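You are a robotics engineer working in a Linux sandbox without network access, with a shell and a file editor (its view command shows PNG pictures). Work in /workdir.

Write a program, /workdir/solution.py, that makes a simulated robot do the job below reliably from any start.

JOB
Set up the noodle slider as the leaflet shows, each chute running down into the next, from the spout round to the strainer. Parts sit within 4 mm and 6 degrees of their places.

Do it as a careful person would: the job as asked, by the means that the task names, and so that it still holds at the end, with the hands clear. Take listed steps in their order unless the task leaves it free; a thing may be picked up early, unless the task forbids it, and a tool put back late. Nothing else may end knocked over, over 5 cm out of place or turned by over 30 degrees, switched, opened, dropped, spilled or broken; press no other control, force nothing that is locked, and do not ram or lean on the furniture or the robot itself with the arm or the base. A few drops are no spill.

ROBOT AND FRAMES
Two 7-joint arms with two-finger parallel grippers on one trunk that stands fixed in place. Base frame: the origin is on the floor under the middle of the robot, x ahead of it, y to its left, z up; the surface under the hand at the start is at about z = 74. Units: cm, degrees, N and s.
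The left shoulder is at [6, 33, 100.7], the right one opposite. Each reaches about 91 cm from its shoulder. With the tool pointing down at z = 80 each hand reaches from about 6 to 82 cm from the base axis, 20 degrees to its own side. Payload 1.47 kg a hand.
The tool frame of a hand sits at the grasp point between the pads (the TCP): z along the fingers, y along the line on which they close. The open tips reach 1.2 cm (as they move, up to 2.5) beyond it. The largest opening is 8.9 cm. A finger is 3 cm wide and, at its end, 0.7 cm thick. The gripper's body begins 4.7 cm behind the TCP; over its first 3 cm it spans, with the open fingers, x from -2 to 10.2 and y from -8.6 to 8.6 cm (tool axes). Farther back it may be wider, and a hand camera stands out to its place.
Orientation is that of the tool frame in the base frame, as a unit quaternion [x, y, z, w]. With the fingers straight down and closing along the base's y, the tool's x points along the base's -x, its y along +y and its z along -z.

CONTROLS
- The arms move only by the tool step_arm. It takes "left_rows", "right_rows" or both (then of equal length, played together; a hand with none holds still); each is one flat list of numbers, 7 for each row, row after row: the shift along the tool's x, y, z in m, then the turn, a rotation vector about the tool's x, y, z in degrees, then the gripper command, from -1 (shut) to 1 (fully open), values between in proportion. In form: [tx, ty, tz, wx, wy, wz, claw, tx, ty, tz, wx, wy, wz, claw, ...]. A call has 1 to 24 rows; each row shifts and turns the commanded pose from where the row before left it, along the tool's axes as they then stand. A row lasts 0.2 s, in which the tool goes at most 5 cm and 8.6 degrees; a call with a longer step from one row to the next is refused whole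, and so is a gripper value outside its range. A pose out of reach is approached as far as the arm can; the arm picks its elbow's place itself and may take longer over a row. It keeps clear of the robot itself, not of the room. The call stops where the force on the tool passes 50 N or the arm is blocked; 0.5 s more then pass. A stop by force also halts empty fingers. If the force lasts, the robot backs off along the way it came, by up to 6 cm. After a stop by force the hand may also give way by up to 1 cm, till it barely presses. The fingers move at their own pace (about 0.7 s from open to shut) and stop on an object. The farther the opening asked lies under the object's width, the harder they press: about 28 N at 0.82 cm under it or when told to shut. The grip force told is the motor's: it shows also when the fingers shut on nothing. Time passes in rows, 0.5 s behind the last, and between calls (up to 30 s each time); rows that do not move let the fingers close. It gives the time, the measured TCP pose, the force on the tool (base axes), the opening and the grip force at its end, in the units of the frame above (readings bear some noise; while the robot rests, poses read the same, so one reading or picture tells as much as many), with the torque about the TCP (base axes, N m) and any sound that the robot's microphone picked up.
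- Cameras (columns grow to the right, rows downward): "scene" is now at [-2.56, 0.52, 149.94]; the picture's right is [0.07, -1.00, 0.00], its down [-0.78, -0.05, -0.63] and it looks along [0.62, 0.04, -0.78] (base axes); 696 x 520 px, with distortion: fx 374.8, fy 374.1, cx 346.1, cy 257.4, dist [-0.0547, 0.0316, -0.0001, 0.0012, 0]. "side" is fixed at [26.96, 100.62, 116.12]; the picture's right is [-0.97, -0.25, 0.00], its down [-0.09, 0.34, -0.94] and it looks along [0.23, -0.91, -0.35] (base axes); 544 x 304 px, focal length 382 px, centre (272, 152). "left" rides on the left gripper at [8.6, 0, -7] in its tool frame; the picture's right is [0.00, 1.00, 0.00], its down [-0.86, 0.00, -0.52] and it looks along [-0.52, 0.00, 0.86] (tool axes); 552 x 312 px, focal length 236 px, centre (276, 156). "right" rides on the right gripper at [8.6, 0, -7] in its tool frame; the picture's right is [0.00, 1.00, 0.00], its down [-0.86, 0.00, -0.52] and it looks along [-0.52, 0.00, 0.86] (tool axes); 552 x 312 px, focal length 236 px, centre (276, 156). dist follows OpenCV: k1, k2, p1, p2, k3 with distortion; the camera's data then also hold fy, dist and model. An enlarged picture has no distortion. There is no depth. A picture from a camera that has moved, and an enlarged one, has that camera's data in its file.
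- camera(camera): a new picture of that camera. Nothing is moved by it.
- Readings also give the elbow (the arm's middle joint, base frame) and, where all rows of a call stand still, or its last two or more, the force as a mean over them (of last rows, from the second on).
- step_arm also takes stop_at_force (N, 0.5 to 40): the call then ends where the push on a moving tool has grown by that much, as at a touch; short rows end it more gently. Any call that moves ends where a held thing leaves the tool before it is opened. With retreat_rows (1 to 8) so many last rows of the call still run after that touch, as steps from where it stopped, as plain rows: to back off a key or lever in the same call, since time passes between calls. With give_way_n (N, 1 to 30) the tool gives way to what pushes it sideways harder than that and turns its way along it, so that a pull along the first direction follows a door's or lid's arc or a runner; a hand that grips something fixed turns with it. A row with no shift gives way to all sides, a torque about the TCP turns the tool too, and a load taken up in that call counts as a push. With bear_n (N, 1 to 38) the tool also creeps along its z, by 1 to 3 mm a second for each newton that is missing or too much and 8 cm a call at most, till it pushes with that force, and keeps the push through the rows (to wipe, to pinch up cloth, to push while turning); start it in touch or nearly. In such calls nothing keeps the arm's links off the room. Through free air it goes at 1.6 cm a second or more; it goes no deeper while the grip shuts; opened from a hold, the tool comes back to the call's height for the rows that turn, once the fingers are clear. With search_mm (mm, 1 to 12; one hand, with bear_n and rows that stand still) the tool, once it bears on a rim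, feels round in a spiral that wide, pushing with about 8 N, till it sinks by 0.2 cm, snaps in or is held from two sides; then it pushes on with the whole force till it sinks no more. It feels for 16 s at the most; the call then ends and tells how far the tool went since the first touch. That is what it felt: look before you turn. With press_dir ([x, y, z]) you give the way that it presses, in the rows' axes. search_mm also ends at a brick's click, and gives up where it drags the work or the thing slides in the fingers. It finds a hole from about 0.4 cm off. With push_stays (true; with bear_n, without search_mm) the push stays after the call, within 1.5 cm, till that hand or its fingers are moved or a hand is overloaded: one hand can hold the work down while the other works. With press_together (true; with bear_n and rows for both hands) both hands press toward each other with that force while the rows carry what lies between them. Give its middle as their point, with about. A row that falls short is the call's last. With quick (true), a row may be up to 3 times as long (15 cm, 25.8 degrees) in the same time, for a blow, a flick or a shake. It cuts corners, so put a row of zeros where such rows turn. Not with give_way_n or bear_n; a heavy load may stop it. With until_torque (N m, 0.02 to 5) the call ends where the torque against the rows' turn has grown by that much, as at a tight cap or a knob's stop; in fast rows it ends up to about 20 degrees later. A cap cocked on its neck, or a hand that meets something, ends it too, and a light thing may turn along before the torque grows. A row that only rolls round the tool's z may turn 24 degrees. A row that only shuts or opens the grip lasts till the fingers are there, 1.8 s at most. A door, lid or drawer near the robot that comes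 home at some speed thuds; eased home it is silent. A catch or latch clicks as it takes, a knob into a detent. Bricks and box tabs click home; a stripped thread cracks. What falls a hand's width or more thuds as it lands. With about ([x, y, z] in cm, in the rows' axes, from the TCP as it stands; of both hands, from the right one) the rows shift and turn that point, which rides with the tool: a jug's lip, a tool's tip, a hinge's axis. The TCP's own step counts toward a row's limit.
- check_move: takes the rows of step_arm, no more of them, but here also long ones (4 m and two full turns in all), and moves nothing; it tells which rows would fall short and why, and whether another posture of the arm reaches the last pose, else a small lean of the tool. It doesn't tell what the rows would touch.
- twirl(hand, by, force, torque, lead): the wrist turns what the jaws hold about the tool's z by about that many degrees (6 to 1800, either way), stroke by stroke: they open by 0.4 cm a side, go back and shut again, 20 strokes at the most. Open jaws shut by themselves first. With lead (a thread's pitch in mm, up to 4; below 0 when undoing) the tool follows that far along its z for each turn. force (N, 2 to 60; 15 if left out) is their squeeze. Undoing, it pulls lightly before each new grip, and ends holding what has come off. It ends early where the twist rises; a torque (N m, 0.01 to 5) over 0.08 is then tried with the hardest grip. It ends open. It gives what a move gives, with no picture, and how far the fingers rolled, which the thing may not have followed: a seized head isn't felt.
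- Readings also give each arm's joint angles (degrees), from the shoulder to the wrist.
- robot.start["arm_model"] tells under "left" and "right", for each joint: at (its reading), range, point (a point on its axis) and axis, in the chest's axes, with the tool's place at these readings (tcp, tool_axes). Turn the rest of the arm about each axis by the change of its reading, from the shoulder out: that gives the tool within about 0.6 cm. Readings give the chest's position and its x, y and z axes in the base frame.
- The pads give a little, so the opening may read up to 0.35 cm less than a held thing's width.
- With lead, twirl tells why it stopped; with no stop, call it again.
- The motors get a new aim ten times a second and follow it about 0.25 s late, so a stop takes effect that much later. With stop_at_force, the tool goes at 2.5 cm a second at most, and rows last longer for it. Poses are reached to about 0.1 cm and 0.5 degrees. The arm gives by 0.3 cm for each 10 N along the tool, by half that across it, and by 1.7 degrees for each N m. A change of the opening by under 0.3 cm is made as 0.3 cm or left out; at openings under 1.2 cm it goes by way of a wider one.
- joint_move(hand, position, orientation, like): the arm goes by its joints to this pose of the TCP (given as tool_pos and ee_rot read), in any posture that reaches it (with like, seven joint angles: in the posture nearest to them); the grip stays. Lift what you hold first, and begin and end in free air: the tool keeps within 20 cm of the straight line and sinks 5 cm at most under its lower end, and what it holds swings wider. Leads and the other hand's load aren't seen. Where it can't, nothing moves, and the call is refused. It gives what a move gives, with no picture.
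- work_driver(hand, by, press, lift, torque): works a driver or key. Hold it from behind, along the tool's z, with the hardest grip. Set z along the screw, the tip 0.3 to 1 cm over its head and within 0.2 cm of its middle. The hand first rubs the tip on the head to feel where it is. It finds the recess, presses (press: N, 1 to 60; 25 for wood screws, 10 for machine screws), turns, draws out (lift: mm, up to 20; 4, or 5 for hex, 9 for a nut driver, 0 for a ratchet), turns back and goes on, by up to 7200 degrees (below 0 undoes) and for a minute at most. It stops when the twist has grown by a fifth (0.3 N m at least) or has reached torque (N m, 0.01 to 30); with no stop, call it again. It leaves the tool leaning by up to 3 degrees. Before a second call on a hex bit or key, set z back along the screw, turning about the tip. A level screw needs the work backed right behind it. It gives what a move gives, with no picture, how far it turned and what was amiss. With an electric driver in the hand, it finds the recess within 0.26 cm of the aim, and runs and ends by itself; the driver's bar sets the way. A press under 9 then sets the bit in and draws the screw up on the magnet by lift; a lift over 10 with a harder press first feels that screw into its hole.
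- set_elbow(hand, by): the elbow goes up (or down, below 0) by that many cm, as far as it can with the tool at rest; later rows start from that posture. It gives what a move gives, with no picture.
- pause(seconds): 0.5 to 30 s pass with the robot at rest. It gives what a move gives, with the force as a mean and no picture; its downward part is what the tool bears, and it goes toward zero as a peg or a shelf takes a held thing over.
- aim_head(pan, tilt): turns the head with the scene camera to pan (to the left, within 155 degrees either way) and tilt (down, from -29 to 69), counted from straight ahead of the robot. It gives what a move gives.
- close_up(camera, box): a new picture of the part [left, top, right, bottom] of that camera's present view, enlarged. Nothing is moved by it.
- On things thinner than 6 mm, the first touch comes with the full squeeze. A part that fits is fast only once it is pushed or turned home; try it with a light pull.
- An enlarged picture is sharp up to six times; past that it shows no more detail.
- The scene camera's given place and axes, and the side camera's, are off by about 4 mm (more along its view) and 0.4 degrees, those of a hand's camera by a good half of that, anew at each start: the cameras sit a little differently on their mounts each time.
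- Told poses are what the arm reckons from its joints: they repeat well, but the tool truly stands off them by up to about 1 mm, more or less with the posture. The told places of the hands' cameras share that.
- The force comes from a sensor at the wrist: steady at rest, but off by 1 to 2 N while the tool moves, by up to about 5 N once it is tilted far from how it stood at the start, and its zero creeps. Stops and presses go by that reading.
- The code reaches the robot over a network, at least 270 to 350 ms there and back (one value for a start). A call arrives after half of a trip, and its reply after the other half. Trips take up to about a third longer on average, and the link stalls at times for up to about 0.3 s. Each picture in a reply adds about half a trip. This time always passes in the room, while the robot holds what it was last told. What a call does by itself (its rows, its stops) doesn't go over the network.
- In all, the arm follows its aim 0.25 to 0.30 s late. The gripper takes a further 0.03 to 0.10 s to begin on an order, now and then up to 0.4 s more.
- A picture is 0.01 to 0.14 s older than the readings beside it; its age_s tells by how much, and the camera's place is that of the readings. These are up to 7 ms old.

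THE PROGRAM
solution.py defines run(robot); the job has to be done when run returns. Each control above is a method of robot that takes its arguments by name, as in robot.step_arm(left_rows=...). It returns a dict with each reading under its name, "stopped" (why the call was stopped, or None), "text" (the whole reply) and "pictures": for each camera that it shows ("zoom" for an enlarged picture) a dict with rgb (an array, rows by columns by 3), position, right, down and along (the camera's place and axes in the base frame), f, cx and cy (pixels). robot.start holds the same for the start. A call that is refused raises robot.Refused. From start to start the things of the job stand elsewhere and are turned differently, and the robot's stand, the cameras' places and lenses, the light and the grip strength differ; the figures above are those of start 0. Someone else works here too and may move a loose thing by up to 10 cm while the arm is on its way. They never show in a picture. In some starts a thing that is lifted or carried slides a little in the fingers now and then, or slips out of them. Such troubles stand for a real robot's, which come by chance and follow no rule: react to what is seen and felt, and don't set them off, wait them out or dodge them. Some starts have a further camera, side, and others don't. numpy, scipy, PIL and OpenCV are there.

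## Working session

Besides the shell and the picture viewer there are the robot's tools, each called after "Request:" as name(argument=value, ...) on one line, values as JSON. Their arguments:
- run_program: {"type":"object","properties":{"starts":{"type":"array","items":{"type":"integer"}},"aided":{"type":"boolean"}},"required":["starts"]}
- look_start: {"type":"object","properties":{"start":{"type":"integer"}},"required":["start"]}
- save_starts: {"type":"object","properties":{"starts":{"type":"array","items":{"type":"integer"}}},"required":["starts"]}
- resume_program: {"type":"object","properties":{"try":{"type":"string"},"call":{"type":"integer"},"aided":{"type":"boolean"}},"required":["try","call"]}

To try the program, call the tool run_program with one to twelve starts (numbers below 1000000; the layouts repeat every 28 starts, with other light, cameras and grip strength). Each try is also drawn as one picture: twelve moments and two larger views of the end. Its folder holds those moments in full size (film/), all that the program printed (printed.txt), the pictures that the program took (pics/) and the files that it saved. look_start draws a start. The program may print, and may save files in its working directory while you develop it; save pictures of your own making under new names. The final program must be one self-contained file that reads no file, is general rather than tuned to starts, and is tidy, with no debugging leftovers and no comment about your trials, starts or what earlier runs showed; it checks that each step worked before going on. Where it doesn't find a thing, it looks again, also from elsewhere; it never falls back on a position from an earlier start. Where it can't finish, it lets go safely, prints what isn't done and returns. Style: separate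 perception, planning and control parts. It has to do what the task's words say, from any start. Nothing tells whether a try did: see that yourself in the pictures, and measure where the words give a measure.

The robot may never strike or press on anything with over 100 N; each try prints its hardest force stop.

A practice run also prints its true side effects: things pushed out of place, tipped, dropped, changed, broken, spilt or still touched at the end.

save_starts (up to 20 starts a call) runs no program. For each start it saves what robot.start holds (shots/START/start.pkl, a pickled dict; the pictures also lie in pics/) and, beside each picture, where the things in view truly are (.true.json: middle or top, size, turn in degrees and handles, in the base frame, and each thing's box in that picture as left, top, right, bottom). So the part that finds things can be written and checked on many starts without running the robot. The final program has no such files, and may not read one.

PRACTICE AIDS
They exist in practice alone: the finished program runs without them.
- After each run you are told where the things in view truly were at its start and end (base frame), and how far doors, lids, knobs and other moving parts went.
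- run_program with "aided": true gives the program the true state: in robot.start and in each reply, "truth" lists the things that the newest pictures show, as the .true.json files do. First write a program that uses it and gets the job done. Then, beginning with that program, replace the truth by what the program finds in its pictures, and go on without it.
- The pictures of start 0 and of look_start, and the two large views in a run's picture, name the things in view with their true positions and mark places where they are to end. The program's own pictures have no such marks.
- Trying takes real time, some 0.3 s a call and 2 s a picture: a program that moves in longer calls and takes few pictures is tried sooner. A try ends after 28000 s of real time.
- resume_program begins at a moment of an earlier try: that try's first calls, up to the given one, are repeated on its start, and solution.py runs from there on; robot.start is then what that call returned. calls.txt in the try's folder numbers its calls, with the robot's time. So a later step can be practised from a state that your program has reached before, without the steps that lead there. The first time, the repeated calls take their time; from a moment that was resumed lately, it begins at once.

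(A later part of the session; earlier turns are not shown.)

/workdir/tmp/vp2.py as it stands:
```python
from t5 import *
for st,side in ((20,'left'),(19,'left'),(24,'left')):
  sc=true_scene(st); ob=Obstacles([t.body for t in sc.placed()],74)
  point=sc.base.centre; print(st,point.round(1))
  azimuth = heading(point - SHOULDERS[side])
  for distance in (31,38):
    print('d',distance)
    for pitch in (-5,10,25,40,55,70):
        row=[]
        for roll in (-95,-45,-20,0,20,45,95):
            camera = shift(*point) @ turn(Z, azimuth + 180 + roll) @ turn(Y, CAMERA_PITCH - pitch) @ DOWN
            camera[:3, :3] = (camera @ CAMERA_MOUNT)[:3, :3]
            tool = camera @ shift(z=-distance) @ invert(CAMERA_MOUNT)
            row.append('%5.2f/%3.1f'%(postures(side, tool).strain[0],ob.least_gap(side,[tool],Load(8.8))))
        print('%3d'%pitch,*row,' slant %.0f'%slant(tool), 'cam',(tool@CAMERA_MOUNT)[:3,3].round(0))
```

```bash
cd /workdir && sed -i 's/for pitch in (-5,10,25,40,55,70)/for pitch in (-45,-35,-20,-12,-5,2,10)/; s/for roll in (-95,-45,-20,0,20,45,95)/for roll in (-95,-70,-45,-20,0,20,45,70,95)/' tmp/vp2.py && ./py tmp/vp2.py | sed 's#/3.0##g' | head -36
```

```text
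20 [ 65.3 -20.   76.6]
d 31
-45  6.14/-2.1  2.24/-2.9  0.87/0.0  1.62  2.45  1.62  0.87  2.24  6.14  slant 76 cam [ 52. -38.  99.]
-35  5.63/2.7  2.04/0.8  0.70/2.6  1.41  2.45  1.41  0.70  2.04  5.63  slant 66 cam [ 55. -34. 102.]
-20  4.91  2.01  0.30  0.72  0.86  0.72  0.30  2.01  4.91  slant 51 cam [ 59. -28. 106.]
-12  4.56  2.13  0.05  0.55  1.20  0.55  0.05  2.13  4.56  slant 43 cam [ 61. -25. 107.]
 -5  4.29  2.31  0.58  0.13  0.50  0.13  0.58  2.31  4.29  slant 36 cam [ 64. -22. 107.]
  2  4.04  2.55  1.25  0.40  0.17  0.40  1.25  2.55  4.04  slant 29 cam [ 66. -19. 108.]
 10  3.80  2.90  2.13  1.64  1.51  1.64  2.13  2.90  3.80  slant 21 cam [ 69. -16. 107.]
d 38
-45  6.74/0.8  2.45/-1.0  0.78/2.7  1.51  2.45  1.51  0.78  2.45  6.74  slant 76 cam [ 49. -42. 103.]
-35  6.18  2.26  0.61  1.26  2.45  1.26  0.61  2.26  6.18  slant 66 cam [ 52. -37. 108.]
-20  5.40  2.30  0.23  0.59  0.56  0.59  0.23  2.30  5.40  slant 51 cam [ 58. -30. 112.]
-12  5.02  2.47  0.20  0.29  0.84  0.29  0.20  2.47  5.02  slant 43 cam [ 61. -26. 114.]
 -5  4.73  2.71  0.91  0.00  0.11  0.00  0.91  2.71  4.73  slant 36 cam [ 63. -23. 114.]
  2  4.46  3.01  1.73  0.90  0.68  0.90  1.73  3.01  4.46  slant 29 cam [ 66. -19. 115.]
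 10  4.22  3.43  2.77  2.34  2.24  2.34  2.77  3.43  4.22  slant 21 cam [ 69. -15. 114.]
19 [ 65.3 -10.   76.6]
d 31
-45  4.92/-2.2  1.13/-4.8  0.86/0.0  1.61  2.45  1.61  0.86  1.13  4.92  slant 76 cam [ 54. -29.  99.]
-35  4.39  0.91/0.3  0.73/1.7  1.46  2.45  1.46  0.73  0.91  4.39  slant 66 cam [ 56. -25. 102.]
-20  3.63  0.82  0.38  0.75  1.15  0.75  0.38  0.82  3.63  slant 51 cam [ 60. -19. 106.]
-12  3.27  0.89  0.13  0.69  1.44  0.69  0.13  0.89  3.27  slant 43 cam [ 62. -16. 107.]
 -5  2.97  1.03  0.00  0.37  0.78  0.37  0.00  1.03  2.97  slant 36 cam [ 64. -12. 107.]
  2  2.72  1.24  0.00  0.00  0.11  0.00  0.00  1.24  2.72  slant 29 cam [ 66.  -9. 108.]
 10  2.47  1.57  0.81  0.30  0.17  0.30  0.81  1.57  2.47  slant 21 cam [ 68.  -5. 107.]
d 38
-45  5.56/-0.2  1.33/-2.0  0.76/2.4  1.47  2.45  1.47  0.76  1.33  5.56  slant 76 cam [ 51. -33. 103.]
-35  4.98  1.15/2.2  0.62  1.27  2.45  1.27  0.62  1.15  4.98  slant 66 cam [ 54. -29. 108.]
-20  4.15  1.12  0.28  0.61  0.79  0.61  0.28  1.12  4.15  slant 51 cam [ 59. -21. 112.]
-12  3.76  1.24  0.04  0.41  1.02  0.41  0.04  1.24  3.76  slant 43 cam [ 61. -17. 114.]
 -5  3.45  1.44  0.00  0.00  0.35  0.00  0.00  1.44  3.45  slant 36 cam [ 64. -13. 114.]
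  2  3.18  1.73  0.47  0.00  0.00  0.00  0.47  1.73  3.18  slant 29 cam [ 66.  -9. 115.]
 10  2.92  2.14  1.47  1.05  0.93  1.05  1.47  2.14  2.92  slant 21 cam [ 69.  -4. 114.]
24 [ 55.3 -20.   76.6]
d 31
```

```bash
cd /workdir && sed -n 795,905p runs/041_start25/calls.txt | awk '{printf "%s:%s:%s ", $1,$2,$4} END{print ""}'; wc -l runs/041_start25/calls.txt; ls runs/041_start25/ runs/041_start25/film; ls runs/041_start25/pics | grep png | tail -90 | tr '\n' ' '; cat debug_tail.py dbg_a.py; cat tmp/x_wall.py
```

```text
795:1498.5:close_up 796:1499.0:close_up 797:1502.8:step_arm 798:1505.7:step_arm 799:1506.0:close_up 800:1506.5:close_up 801:1510.9:step_arm 802:1514.4:step_arm 803:1516.5:joint_move 804:1517.9:aim_head 805:1518.2:close_up 806:1518.7:close_up 807:1519.2:close_up 808:1519.8:close_up 809:1523.2:joint_move 810:1527.1:step_arm 811:1527.5:close_up 812:1529.8:step_arm 813:1530.1:close_up 814:1534.4:step_arm 815:1534.8:close_up 816:1535.3:close_up 817:1537.0:step_arm 818:1540.7:step_arm 819:1541.0:close_up 820:1541.6:close_up 821:1542.9:step_arm 822:1544.4:step_arm 823:1546.9:step_arm 824:1547.3:close_up 825:1547.8:close_up 826:1552.3:step_arm 827:1553.8:step_arm 828:1559.6:step_arm 829:1561.5:joint_move 830:1562.8:aim_head 831:1563.2:close_up 832:1563.7:close_up 833:1564.2:close_up 834:1564.7:close_up 835:1567.0:aim_head 836:1567.3:close_up 837:1567.8:close_up 838:1568.3:close_up 839:1568.9:close_up 840:1571.3:aim_head 841:1571.7:close_up 842:1572.2:close_up 843:1572.7:close_up 844:1573.2:close_up 845:1575.5:aim_head 846:1575.8:close_up 847:1576.3:close_up 848:1576.8:close_up 849:1577.3:close_up 850:1581.6:joint_move 851:1587.4:step_arm 852:1587.7:close_up 853:1591.5:step_arm 854:1595.0:step_arm 855:1595.3:close_up 856:1599.2:step_arm 857:1602.7:step_arm 858:1603.1:close_up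 859:1611.8:step_arm 860:1613.8:joint_move 861:1615.1:aim_head 862:1615.5:close_up 863:1616.0:close_up 864:1616.5:close_up 865:1617.0:close_up 866:1621.8:joint_move 867:1626.9:step_arm 868:1627.2:close_up 869:1631.0:step_arm 870:1634.5:step_arm 871:1634.8:close_up 872:1638.5:step_arm 873:1642.0:step_arm 874:1642.3:close_up 875:1650.5:step_arm 876:1655.2:step_arm 877:1659.8:step_arm 878:1660.2:close_up 879:1664.1:step_arm 880:1664.4:close_up 881:1668.3:step_arm 882:1671.8:step_arm 883:1672.1:close_up 884:1678.7:step_arm 885:1682.2:step_arm 886:1682.5:close_up 887:1686.2:step_arm 888:1686.6:close_up 889:1690.3:step_arm 890:1691.9:set_elbow 891:1692.3:close_up 892:1699.3:step_arm 893:1704.4:step_arm 894:1706.0:set_elbow 895:1706.4:close_up 896:1710.2:step_arm 897:1713.7:step_arm 898:1714.1:close_up 899:1717.8:step_arm 900:1721.3:step_arm 901:1721.6:close_up 902:1729.4:step_arm 903:1733.5:step_arm 904:1737.6:step_arm 905:1737.9:close_up 
1220 runs/041_start25/calls.txt
runs/041_start25/:
calls.txt
film
film.png
pics
printed.txt
solution.py

runs/041_start25/film:
00_0s.png
01_65s.png
02_153s.png
03_253s.png
04_388s.png
05_595s.png
06_906s.png
07_1117s.png
08_1376s.png
09_1699s.png
10_2327s.png
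11_2644s.png
778_zoom.png 779_zoom.png 780_zoom.png 783_zoom.png 785_zoom.png 787_zoom.png 788_zoom.png 791_zoom.png 792_zoom.png 800_zoom.png 801_zoom.png 802_zoom.png 803_zoom.png 805_zoom.png 806_zoom.png 807_zoom.png 808_zoom.png 811_zoom.png 814_zoom.png 817_zoom.png 822_zoom.png 824_zoom.png 826_zoom.png 828_zoom.png 831_zoom.png 832_zoom.png 836_zoom.png 837_zoom.png 839_zoom.png 840_zoom.png 856_zoom.png 857_zoom.png 860_zoom.png 861_zoom.png 866_zoom.png 867_zoom.png 868_zoom.png 869_zoom.png 873_zoom.png 875_zoom.png 877_zoom.png 878_zoom.png 881_zoom.png 882_zoom.png 886_zoom.png 887_zoom.png 893_zoom.png 894_zoom.png 895_zoom.png 896_zoom.png 898_zoom.png 899_zoom.png 900_zoom.png 901_zoom.png 903_zoom.png 904_zoom.png 905_zoom.png 906_zoom.png 908_zoom.png 909_zoom.png 910_zoom.png 911_zoom.png 914_zoom.png 917_zoom.png 920_zoom.png 925_zoom.png 926_zoom.png 927_zoom.png 928_zoom.png 931_zoom.png 934_zoom.png 937_zoom.png 941_zoom.png 943_zoom.png 946_zoom.png 949_zoom.png 951_zoom.png 954_zoom.png 959_zoom.png 962_zoom.png 965_zoom.png 969_zoom.png 972_zoom.png 975_zoom.png 980_zoom.png 983_zoom.png 986_zoom.png 991_zoom.png 994_zoom.png 997_zoom.png 

# ---- debug hooks (practice only)
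import pickle as _pk, time as _tm, traceback as _tb
np.set_printoptions(precision=2, suppress=True, linewidth=200)
_LOG = []
def _wrap(cls, name, after):
    old = getattr(cls, name)
    def new(self, *a, **k):
        r = old(self, *a, **k); after(self, r, *a, **k); return r
    setattr(cls, name, new)
_N = [0]
def _saw(self, view, camera, box=None):
    _N[0] += 1; view.number = _N[0]
    cv2.imwrite(f"v{_N[0]:03d}.png", np.ascontiguousarray(view.rgb[:, :, ::-1]).astype(np.uint8))
    _LOG.append(("view", _N[0], camera, view.focal, view.middle, view.pose, view.tone, self.errors[camera].copy()))
_wrap(Eyes, "view", _saw)
_run = run
def run(robot):
    t = _tm.time()
    try:
        _run(robot)
    except Exception:
        print(_tb.format_exc()[-350:]); _tb.print_exc(file=open("trace.txt", "w"))
    _pk.dump(_LOG, open("log.pkl", "wb"))
    print("real", round(_tm.time() - t), "cpu", round(_tm.process_time()))
_SHAPES = {"base": BASE, "holder": HOLDER, "leaflet": LEAFLET, "carton": CARTON, "riser": RISER, "cup": CUP, "strainer": STRAINER, "pump": PUMP, "chute": CHUTE, "spout": SPOUT, **{f"p{k}": p for k, p in enumerate(PILLARS)}}
def _name(shape):
    for n, k in _SHAPES.items():
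        if k.shape is shape: return n
    return round(float(np.abs(shape.corners[:, 1]).min() * 2), 1)
_fit_pose = fit_pose
_last = [None]
def fit_pose(views, shape, guess, spread, others=(), axes=None):
    fit = _fit_pose(views, shape, guess, spread, others, axes)
    fit.record = dict(views=[v.number for v in views], shape=_name(shape), guess=guess, spread=spread, others=[(_name(s), p) for s, p in others],
                      screens=[[(_name(s), p) for s, p in v.screens] for v in views], axes=axes, pose=fit.pose, quality=fit.quality, support=fit.support, firmness=fit.firmness, stage=_stage[-1])
    _LOG.append(("fit", fit.record)); _last[0] = fit
    return fit
_credit = credit
def credit(views, shape, fit, others):
    c = _credit(views, shape, fit, others); _last[0] = fit; fit.record["credit"] = c
    return c
_stage = [""]
_out = open("detail.txt", "w")
def _say(*a):
    print(*a, file=_out, flush=True)
def _staged(cls, name):
    old = getattr(cls, name)
    def new(self, *a, **k):
        _stage.append(name)
        try: return old(self, *a, **k)
        finally: _stage.pop()
    setattr(cls, name, new)
def _before(cls, name, first):
    old = getattr(cls, name)
    def new(self, *a, **k):
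        first(self, *a, **k); return old(self, *a, **k)
    setattr(cls, name, new)
_init = Trouble.__init__
def _trouble(self, text):
    _say("   !! call", _calls[0], text); _init(self, text)
Trouble.__init__ = _trouble
def _delta(a, b): return "d%s r%s" % (b[:3, 3] - a[:3, 3], rotation_vector(b @ invert(a)).round(1))
def _fitline(tag):
    f = _last[0]; r = f.record
    _say("  ", tag, "v", r["views"], "q %.2f f %.2f s %.2f c %.2f" % (f.quality, f.firmness, f.support, r.get("credit", -1)), _delta(r["guess"], f.pose))
_calls = [0]
def _called(self, reply, control, **k):
    _calls[0] += 1
    if reply.get("stopped"): _say("   stop at call", _calls[0], reply["stopped"][:110])
    for line in reply["text"].split("\n"):
        if "out of reach" in line or "sound" in line or "heard" in line: _say("   NOTE call", _calls[0], line[:200])
    if control == "joint_move" and abs(reply[k["hand"] + "_joint angles"][2]) > 8: _say("   jump call", _calls[0], _posture(_job[0].arms[k["hand"]]))
    if control == "set_elbow": _say("   elbow by %.1f" % k["by"], _posture(_job[0].arms[k["hand"]]))
    if "truth" in reply: _LOG.append(("truth", _calls[0], reply["truth"]))
    if _calls[0] % 100 == 0: _pk.dump(_LOG, open("log.pkl", "wb"))
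_wrap(Link, "call", _called)
_job = [None]
_wrap(Job, "__init__", lambda self, r, robot: _job.__setitem__(0, self))
_old_update = Scene.update
def _show(t): return (t.name[:9], *np.round(t.centre, 1).tolist(), round(heading(t.pose[:, 0])), round(tilt_of(t.pose)))
def _update(self, views):
    before = {t: t.pose for t in self.fixtures + self.parts}
    _old_update(self, views)
    _say("   survey v", views[0].number, "lost", [t.name for t in before if t.lost], "changed", [_show(t) for t in before if t.pose is not before[t]])
Scene.update = _update
_wrap(Scene, "review", lambda self, r, thing, views: thing.lost and _fitline("review lost " + thing.name))
_wrap(Scene, "traces_of", lambda self, r, part, views: _say("   traces of", part.name, np.round(r, 1).tolist()))
_wrap(Scene, "locate", lambda self, r, part, views: (_say("   locate v", [v.number for v in views], "LOST" if part.lost else _show(part)), _fitline("  last fit")))
def _cal(self, r):
    _say(*[(c, e[:3, 3], rotation_vector(e)) for c, e in self.eyes.errors.items()], self.scene.base.pose[:3, 3], heading(self.scene.base.pose[:, 0]))
_wrap(Job, "calibrate", _cal)
_before(Job, "mount", lambda self, step: _say("==", step.name, "call", _calls[0], "t", self.link.readings["clock"]))
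_before(Job, "put_down", lambda self, arm: _say("   PUT DOWN call", _calls[0]))
_before(Job, "hand_over", lambda self, arm, step: _say("   HANDOVER call", _calls[0]))
_before(Job, "set_in", lambda self, arm, goal: _say("   set in at", goal[:3, 3], "call", _calls[0]))
_wrap(Planner, "handover", lambda self, h, side, g: h and self.thing.held_by and _say("   meeting", apply(h.pose, self.thing.kind.shape.centre), "cost %.1f" % h.cost, "slants %.0f %.0f" % (180 - tilt_of(h.pose @ g.pose), 180 - tilt_of(h.pose @ h.grasp.pose)), "lean %.0f" % (180 - tilt_of(h.grasp.pose))))
_wrap(Scene, "measure", lambda self, r, *a, **k: _fitline("measure"))
_wrap(Scene, "measure_hold", lambda self, r, kind, views, tool, hold: (_fitline("hold"), r is not None and (distance_between(r, hold) > 0.4 or angle_between(r, hold) > 4) and _say("   HOLD MOVED", _delta(hold, r))))
_wrap(Scene, "measure_seat", lambda self, r, *a, **k: _fitline("seat"))
_wrap(Job, "approach", lambda self, t, *a: _say("   plan", t.side, "cost %.1f gap %.2f w %.2f slant %.0f" % (t.cost, t.room[0], t.grasp.width, 180 - tilt_of(t.tool)), "set by", self.plan.setting.side, _posture(self.arms[t.side])))
def _posture(arm):
    p = postures(arm.side, arm.pose)
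    return "J %s model J7 %.0f elbow off %.0f" % (np.round(arm.link.readings[arm.side + "_joint angles"]).astype(int), p.joints[0, 6], np.linalg.norm(p.links[0, 0] - arm.link.readings[arm.side + "_elbow"]))
_wrap(Job, "let_go", lambda self, r, arm: _say("   left at", _posture(arm)))
_wrap(Arm, "set_opening", lambda self, r, o: _say("   opening %.2f ->" % o, self.width, "F", self.link.readings[self.side + "_contact_force"], "call", _calls[0]))
_wrap(Arm, "feel", lambda self, r, goal, **k: r and _say("   feel", r, _delta(goal, self.pose), "F", self.link.readings[self.side + "_contact_force"], "M", self.link.readings[self.side + "_moment"]))
_trace = []
_wrap(Arm, "lower_into", lambda self, r, tool: (_trace.clear(), _trace.extend([(self.pose @ self.hold - tool @ self.hold)[:3, 3], "a%.1f" % angle_between(self.pose, tool), round(self.upward_force, 1)])))
_aim = [0]
_wrap(SeatSearch, "aim", lambda self, r: _aim.__setitem__(0, r))
_wrap(Arm, "slide", lambda self, r, *a, **k: _trace.append(round(float(self.upward_force), 1)))
_wrap(Arm, "poke", lambda self, r, tool, most: _say("   poke", r[0] == 0, "%.2f" % r[0], "aim", _aim[0], "touch", r[1], "<%.1f" % most, *_trace))
def _sits(self, r, step, pose):
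    if _stage[-1] != "find":
        place = step.kind.nearest(self.place_of(step) @ step.sags[0], pose)
        _say("   SITS", r, apply(pose, step.kind.shape.centre) - apply(place, step.kind.shape.centre), rotation_vector(pose @ invert(place)).round(1))
_wrap(Scene, "sits_right", _sits)
for _n in ("review", "find", "locate", "measure", "measure_hold", "measure_seat"): _staged(Scene, _n)
_staged(Job, "calibrate")

for _k in (CUP, STRAINER):
    _k.grasps[:] = [g for g in _k.grasps if g.width < 1]
_undone = Scene.undone
Scene.undone = lambda self: [s for s in _undone(self) if s in self.steps[:2]]
```

```bash
cd /workdir && ls runs/041_start25/pics | grep png | tail -12 | tr '\n' ' '; ls runs/041_start25/pics | grep -c png; cat runs/041_start25/pics/856_zoom.json; python - <<'E'
import cv2,numpy as np
d='runs/041_start25/pics/'
ims=[cv2.resize(cv2.imread(d+'%d_zoom.png'%n),(552,330)) for n in (836,837,839,840,856,857,860,861,866,867,868,869)]
cv2.imwrite('tmp/m1.png',np.vstack([np.hstack(ims[i:i+3]) for i in range(0,12,3)]))
E
```

```text
959_zoom.png 962_zoom.png 965_zoom.png 969_zoom.png 972_zoom.png 975_zoom.png 980_zoom.png 983_zoom.png 986_zoom.png 991_zoom.png 994_zoom.png 997_zoom.png 368
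{"position": [58.03, 2.99, 104.37], "right": [0.0087, -0.9999, 0.0126], "down": [-0.8581, -0.0009, 0.5134], "along": [-0.5133, -0.0152, -0.858], "f": 463.5, "cx": 282.9, "cy": 5.9, "age_s": 0.044}
```

View /workdir/tmp/m1.png

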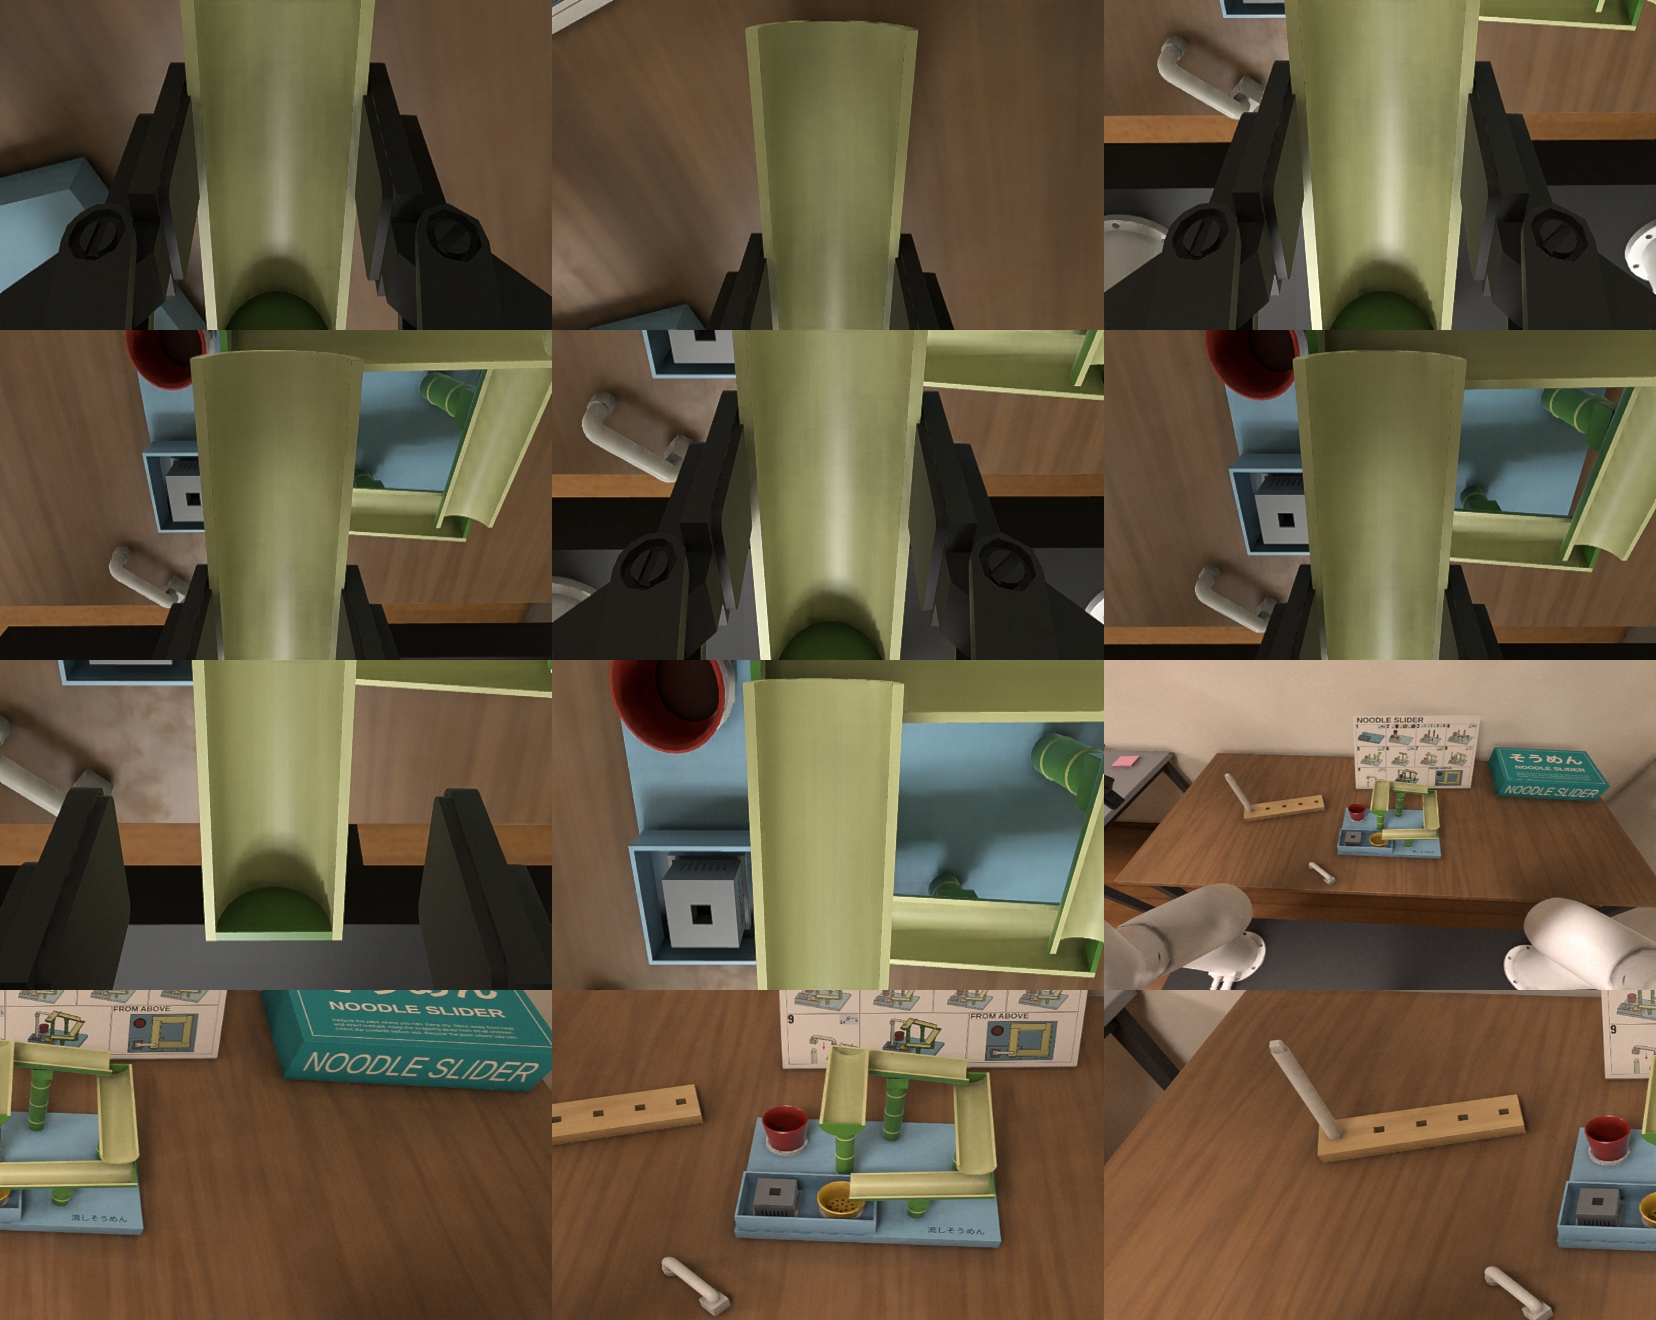

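```bash
cd /workdir && python - <<'E'
import cv2,numpy as np,glob,os
d='runs/041_start25/pics/'
ns=sorted(int(os.path.basename(f).split('_')[0]) for f in glob.glob(d+'*zoom.png'))
ns=[n for n in ns if n>869]; print(len(ns),ns[:60])
def tile(n):
    im=cv2.resize(cv2.imread(d+'%03d_zoom.png'%n),(400,250)); cv2.putText(im,str(n),(5,20),0,0.7,(0,255,255),2); return im
ims=[tile(n) for n in ns[:28]]
cv2.imwrite('tmp/m1.png',np.vstack([np.hstack(ims[i:i+4]) for i in range(0,28,4)]))
E
```

```text
146 [873, 875, 877, 878, 881, 882, 886, 887, 893, 894, 895, 896, 898, 899, 900, 901, 903, 904, 905, 906, 908, 909, 910, 911, 914, 917, 920, 925, 926, 927, 928, 931, 934, 937, 941, 943, 946, 949, 951, 954, 959, 962, 965, 969, 972, 975, 980, 983, 986, 991, 994, 997, 1002, 1005, 1008, 1012, 1015, 1018, 1025, 1028]
```

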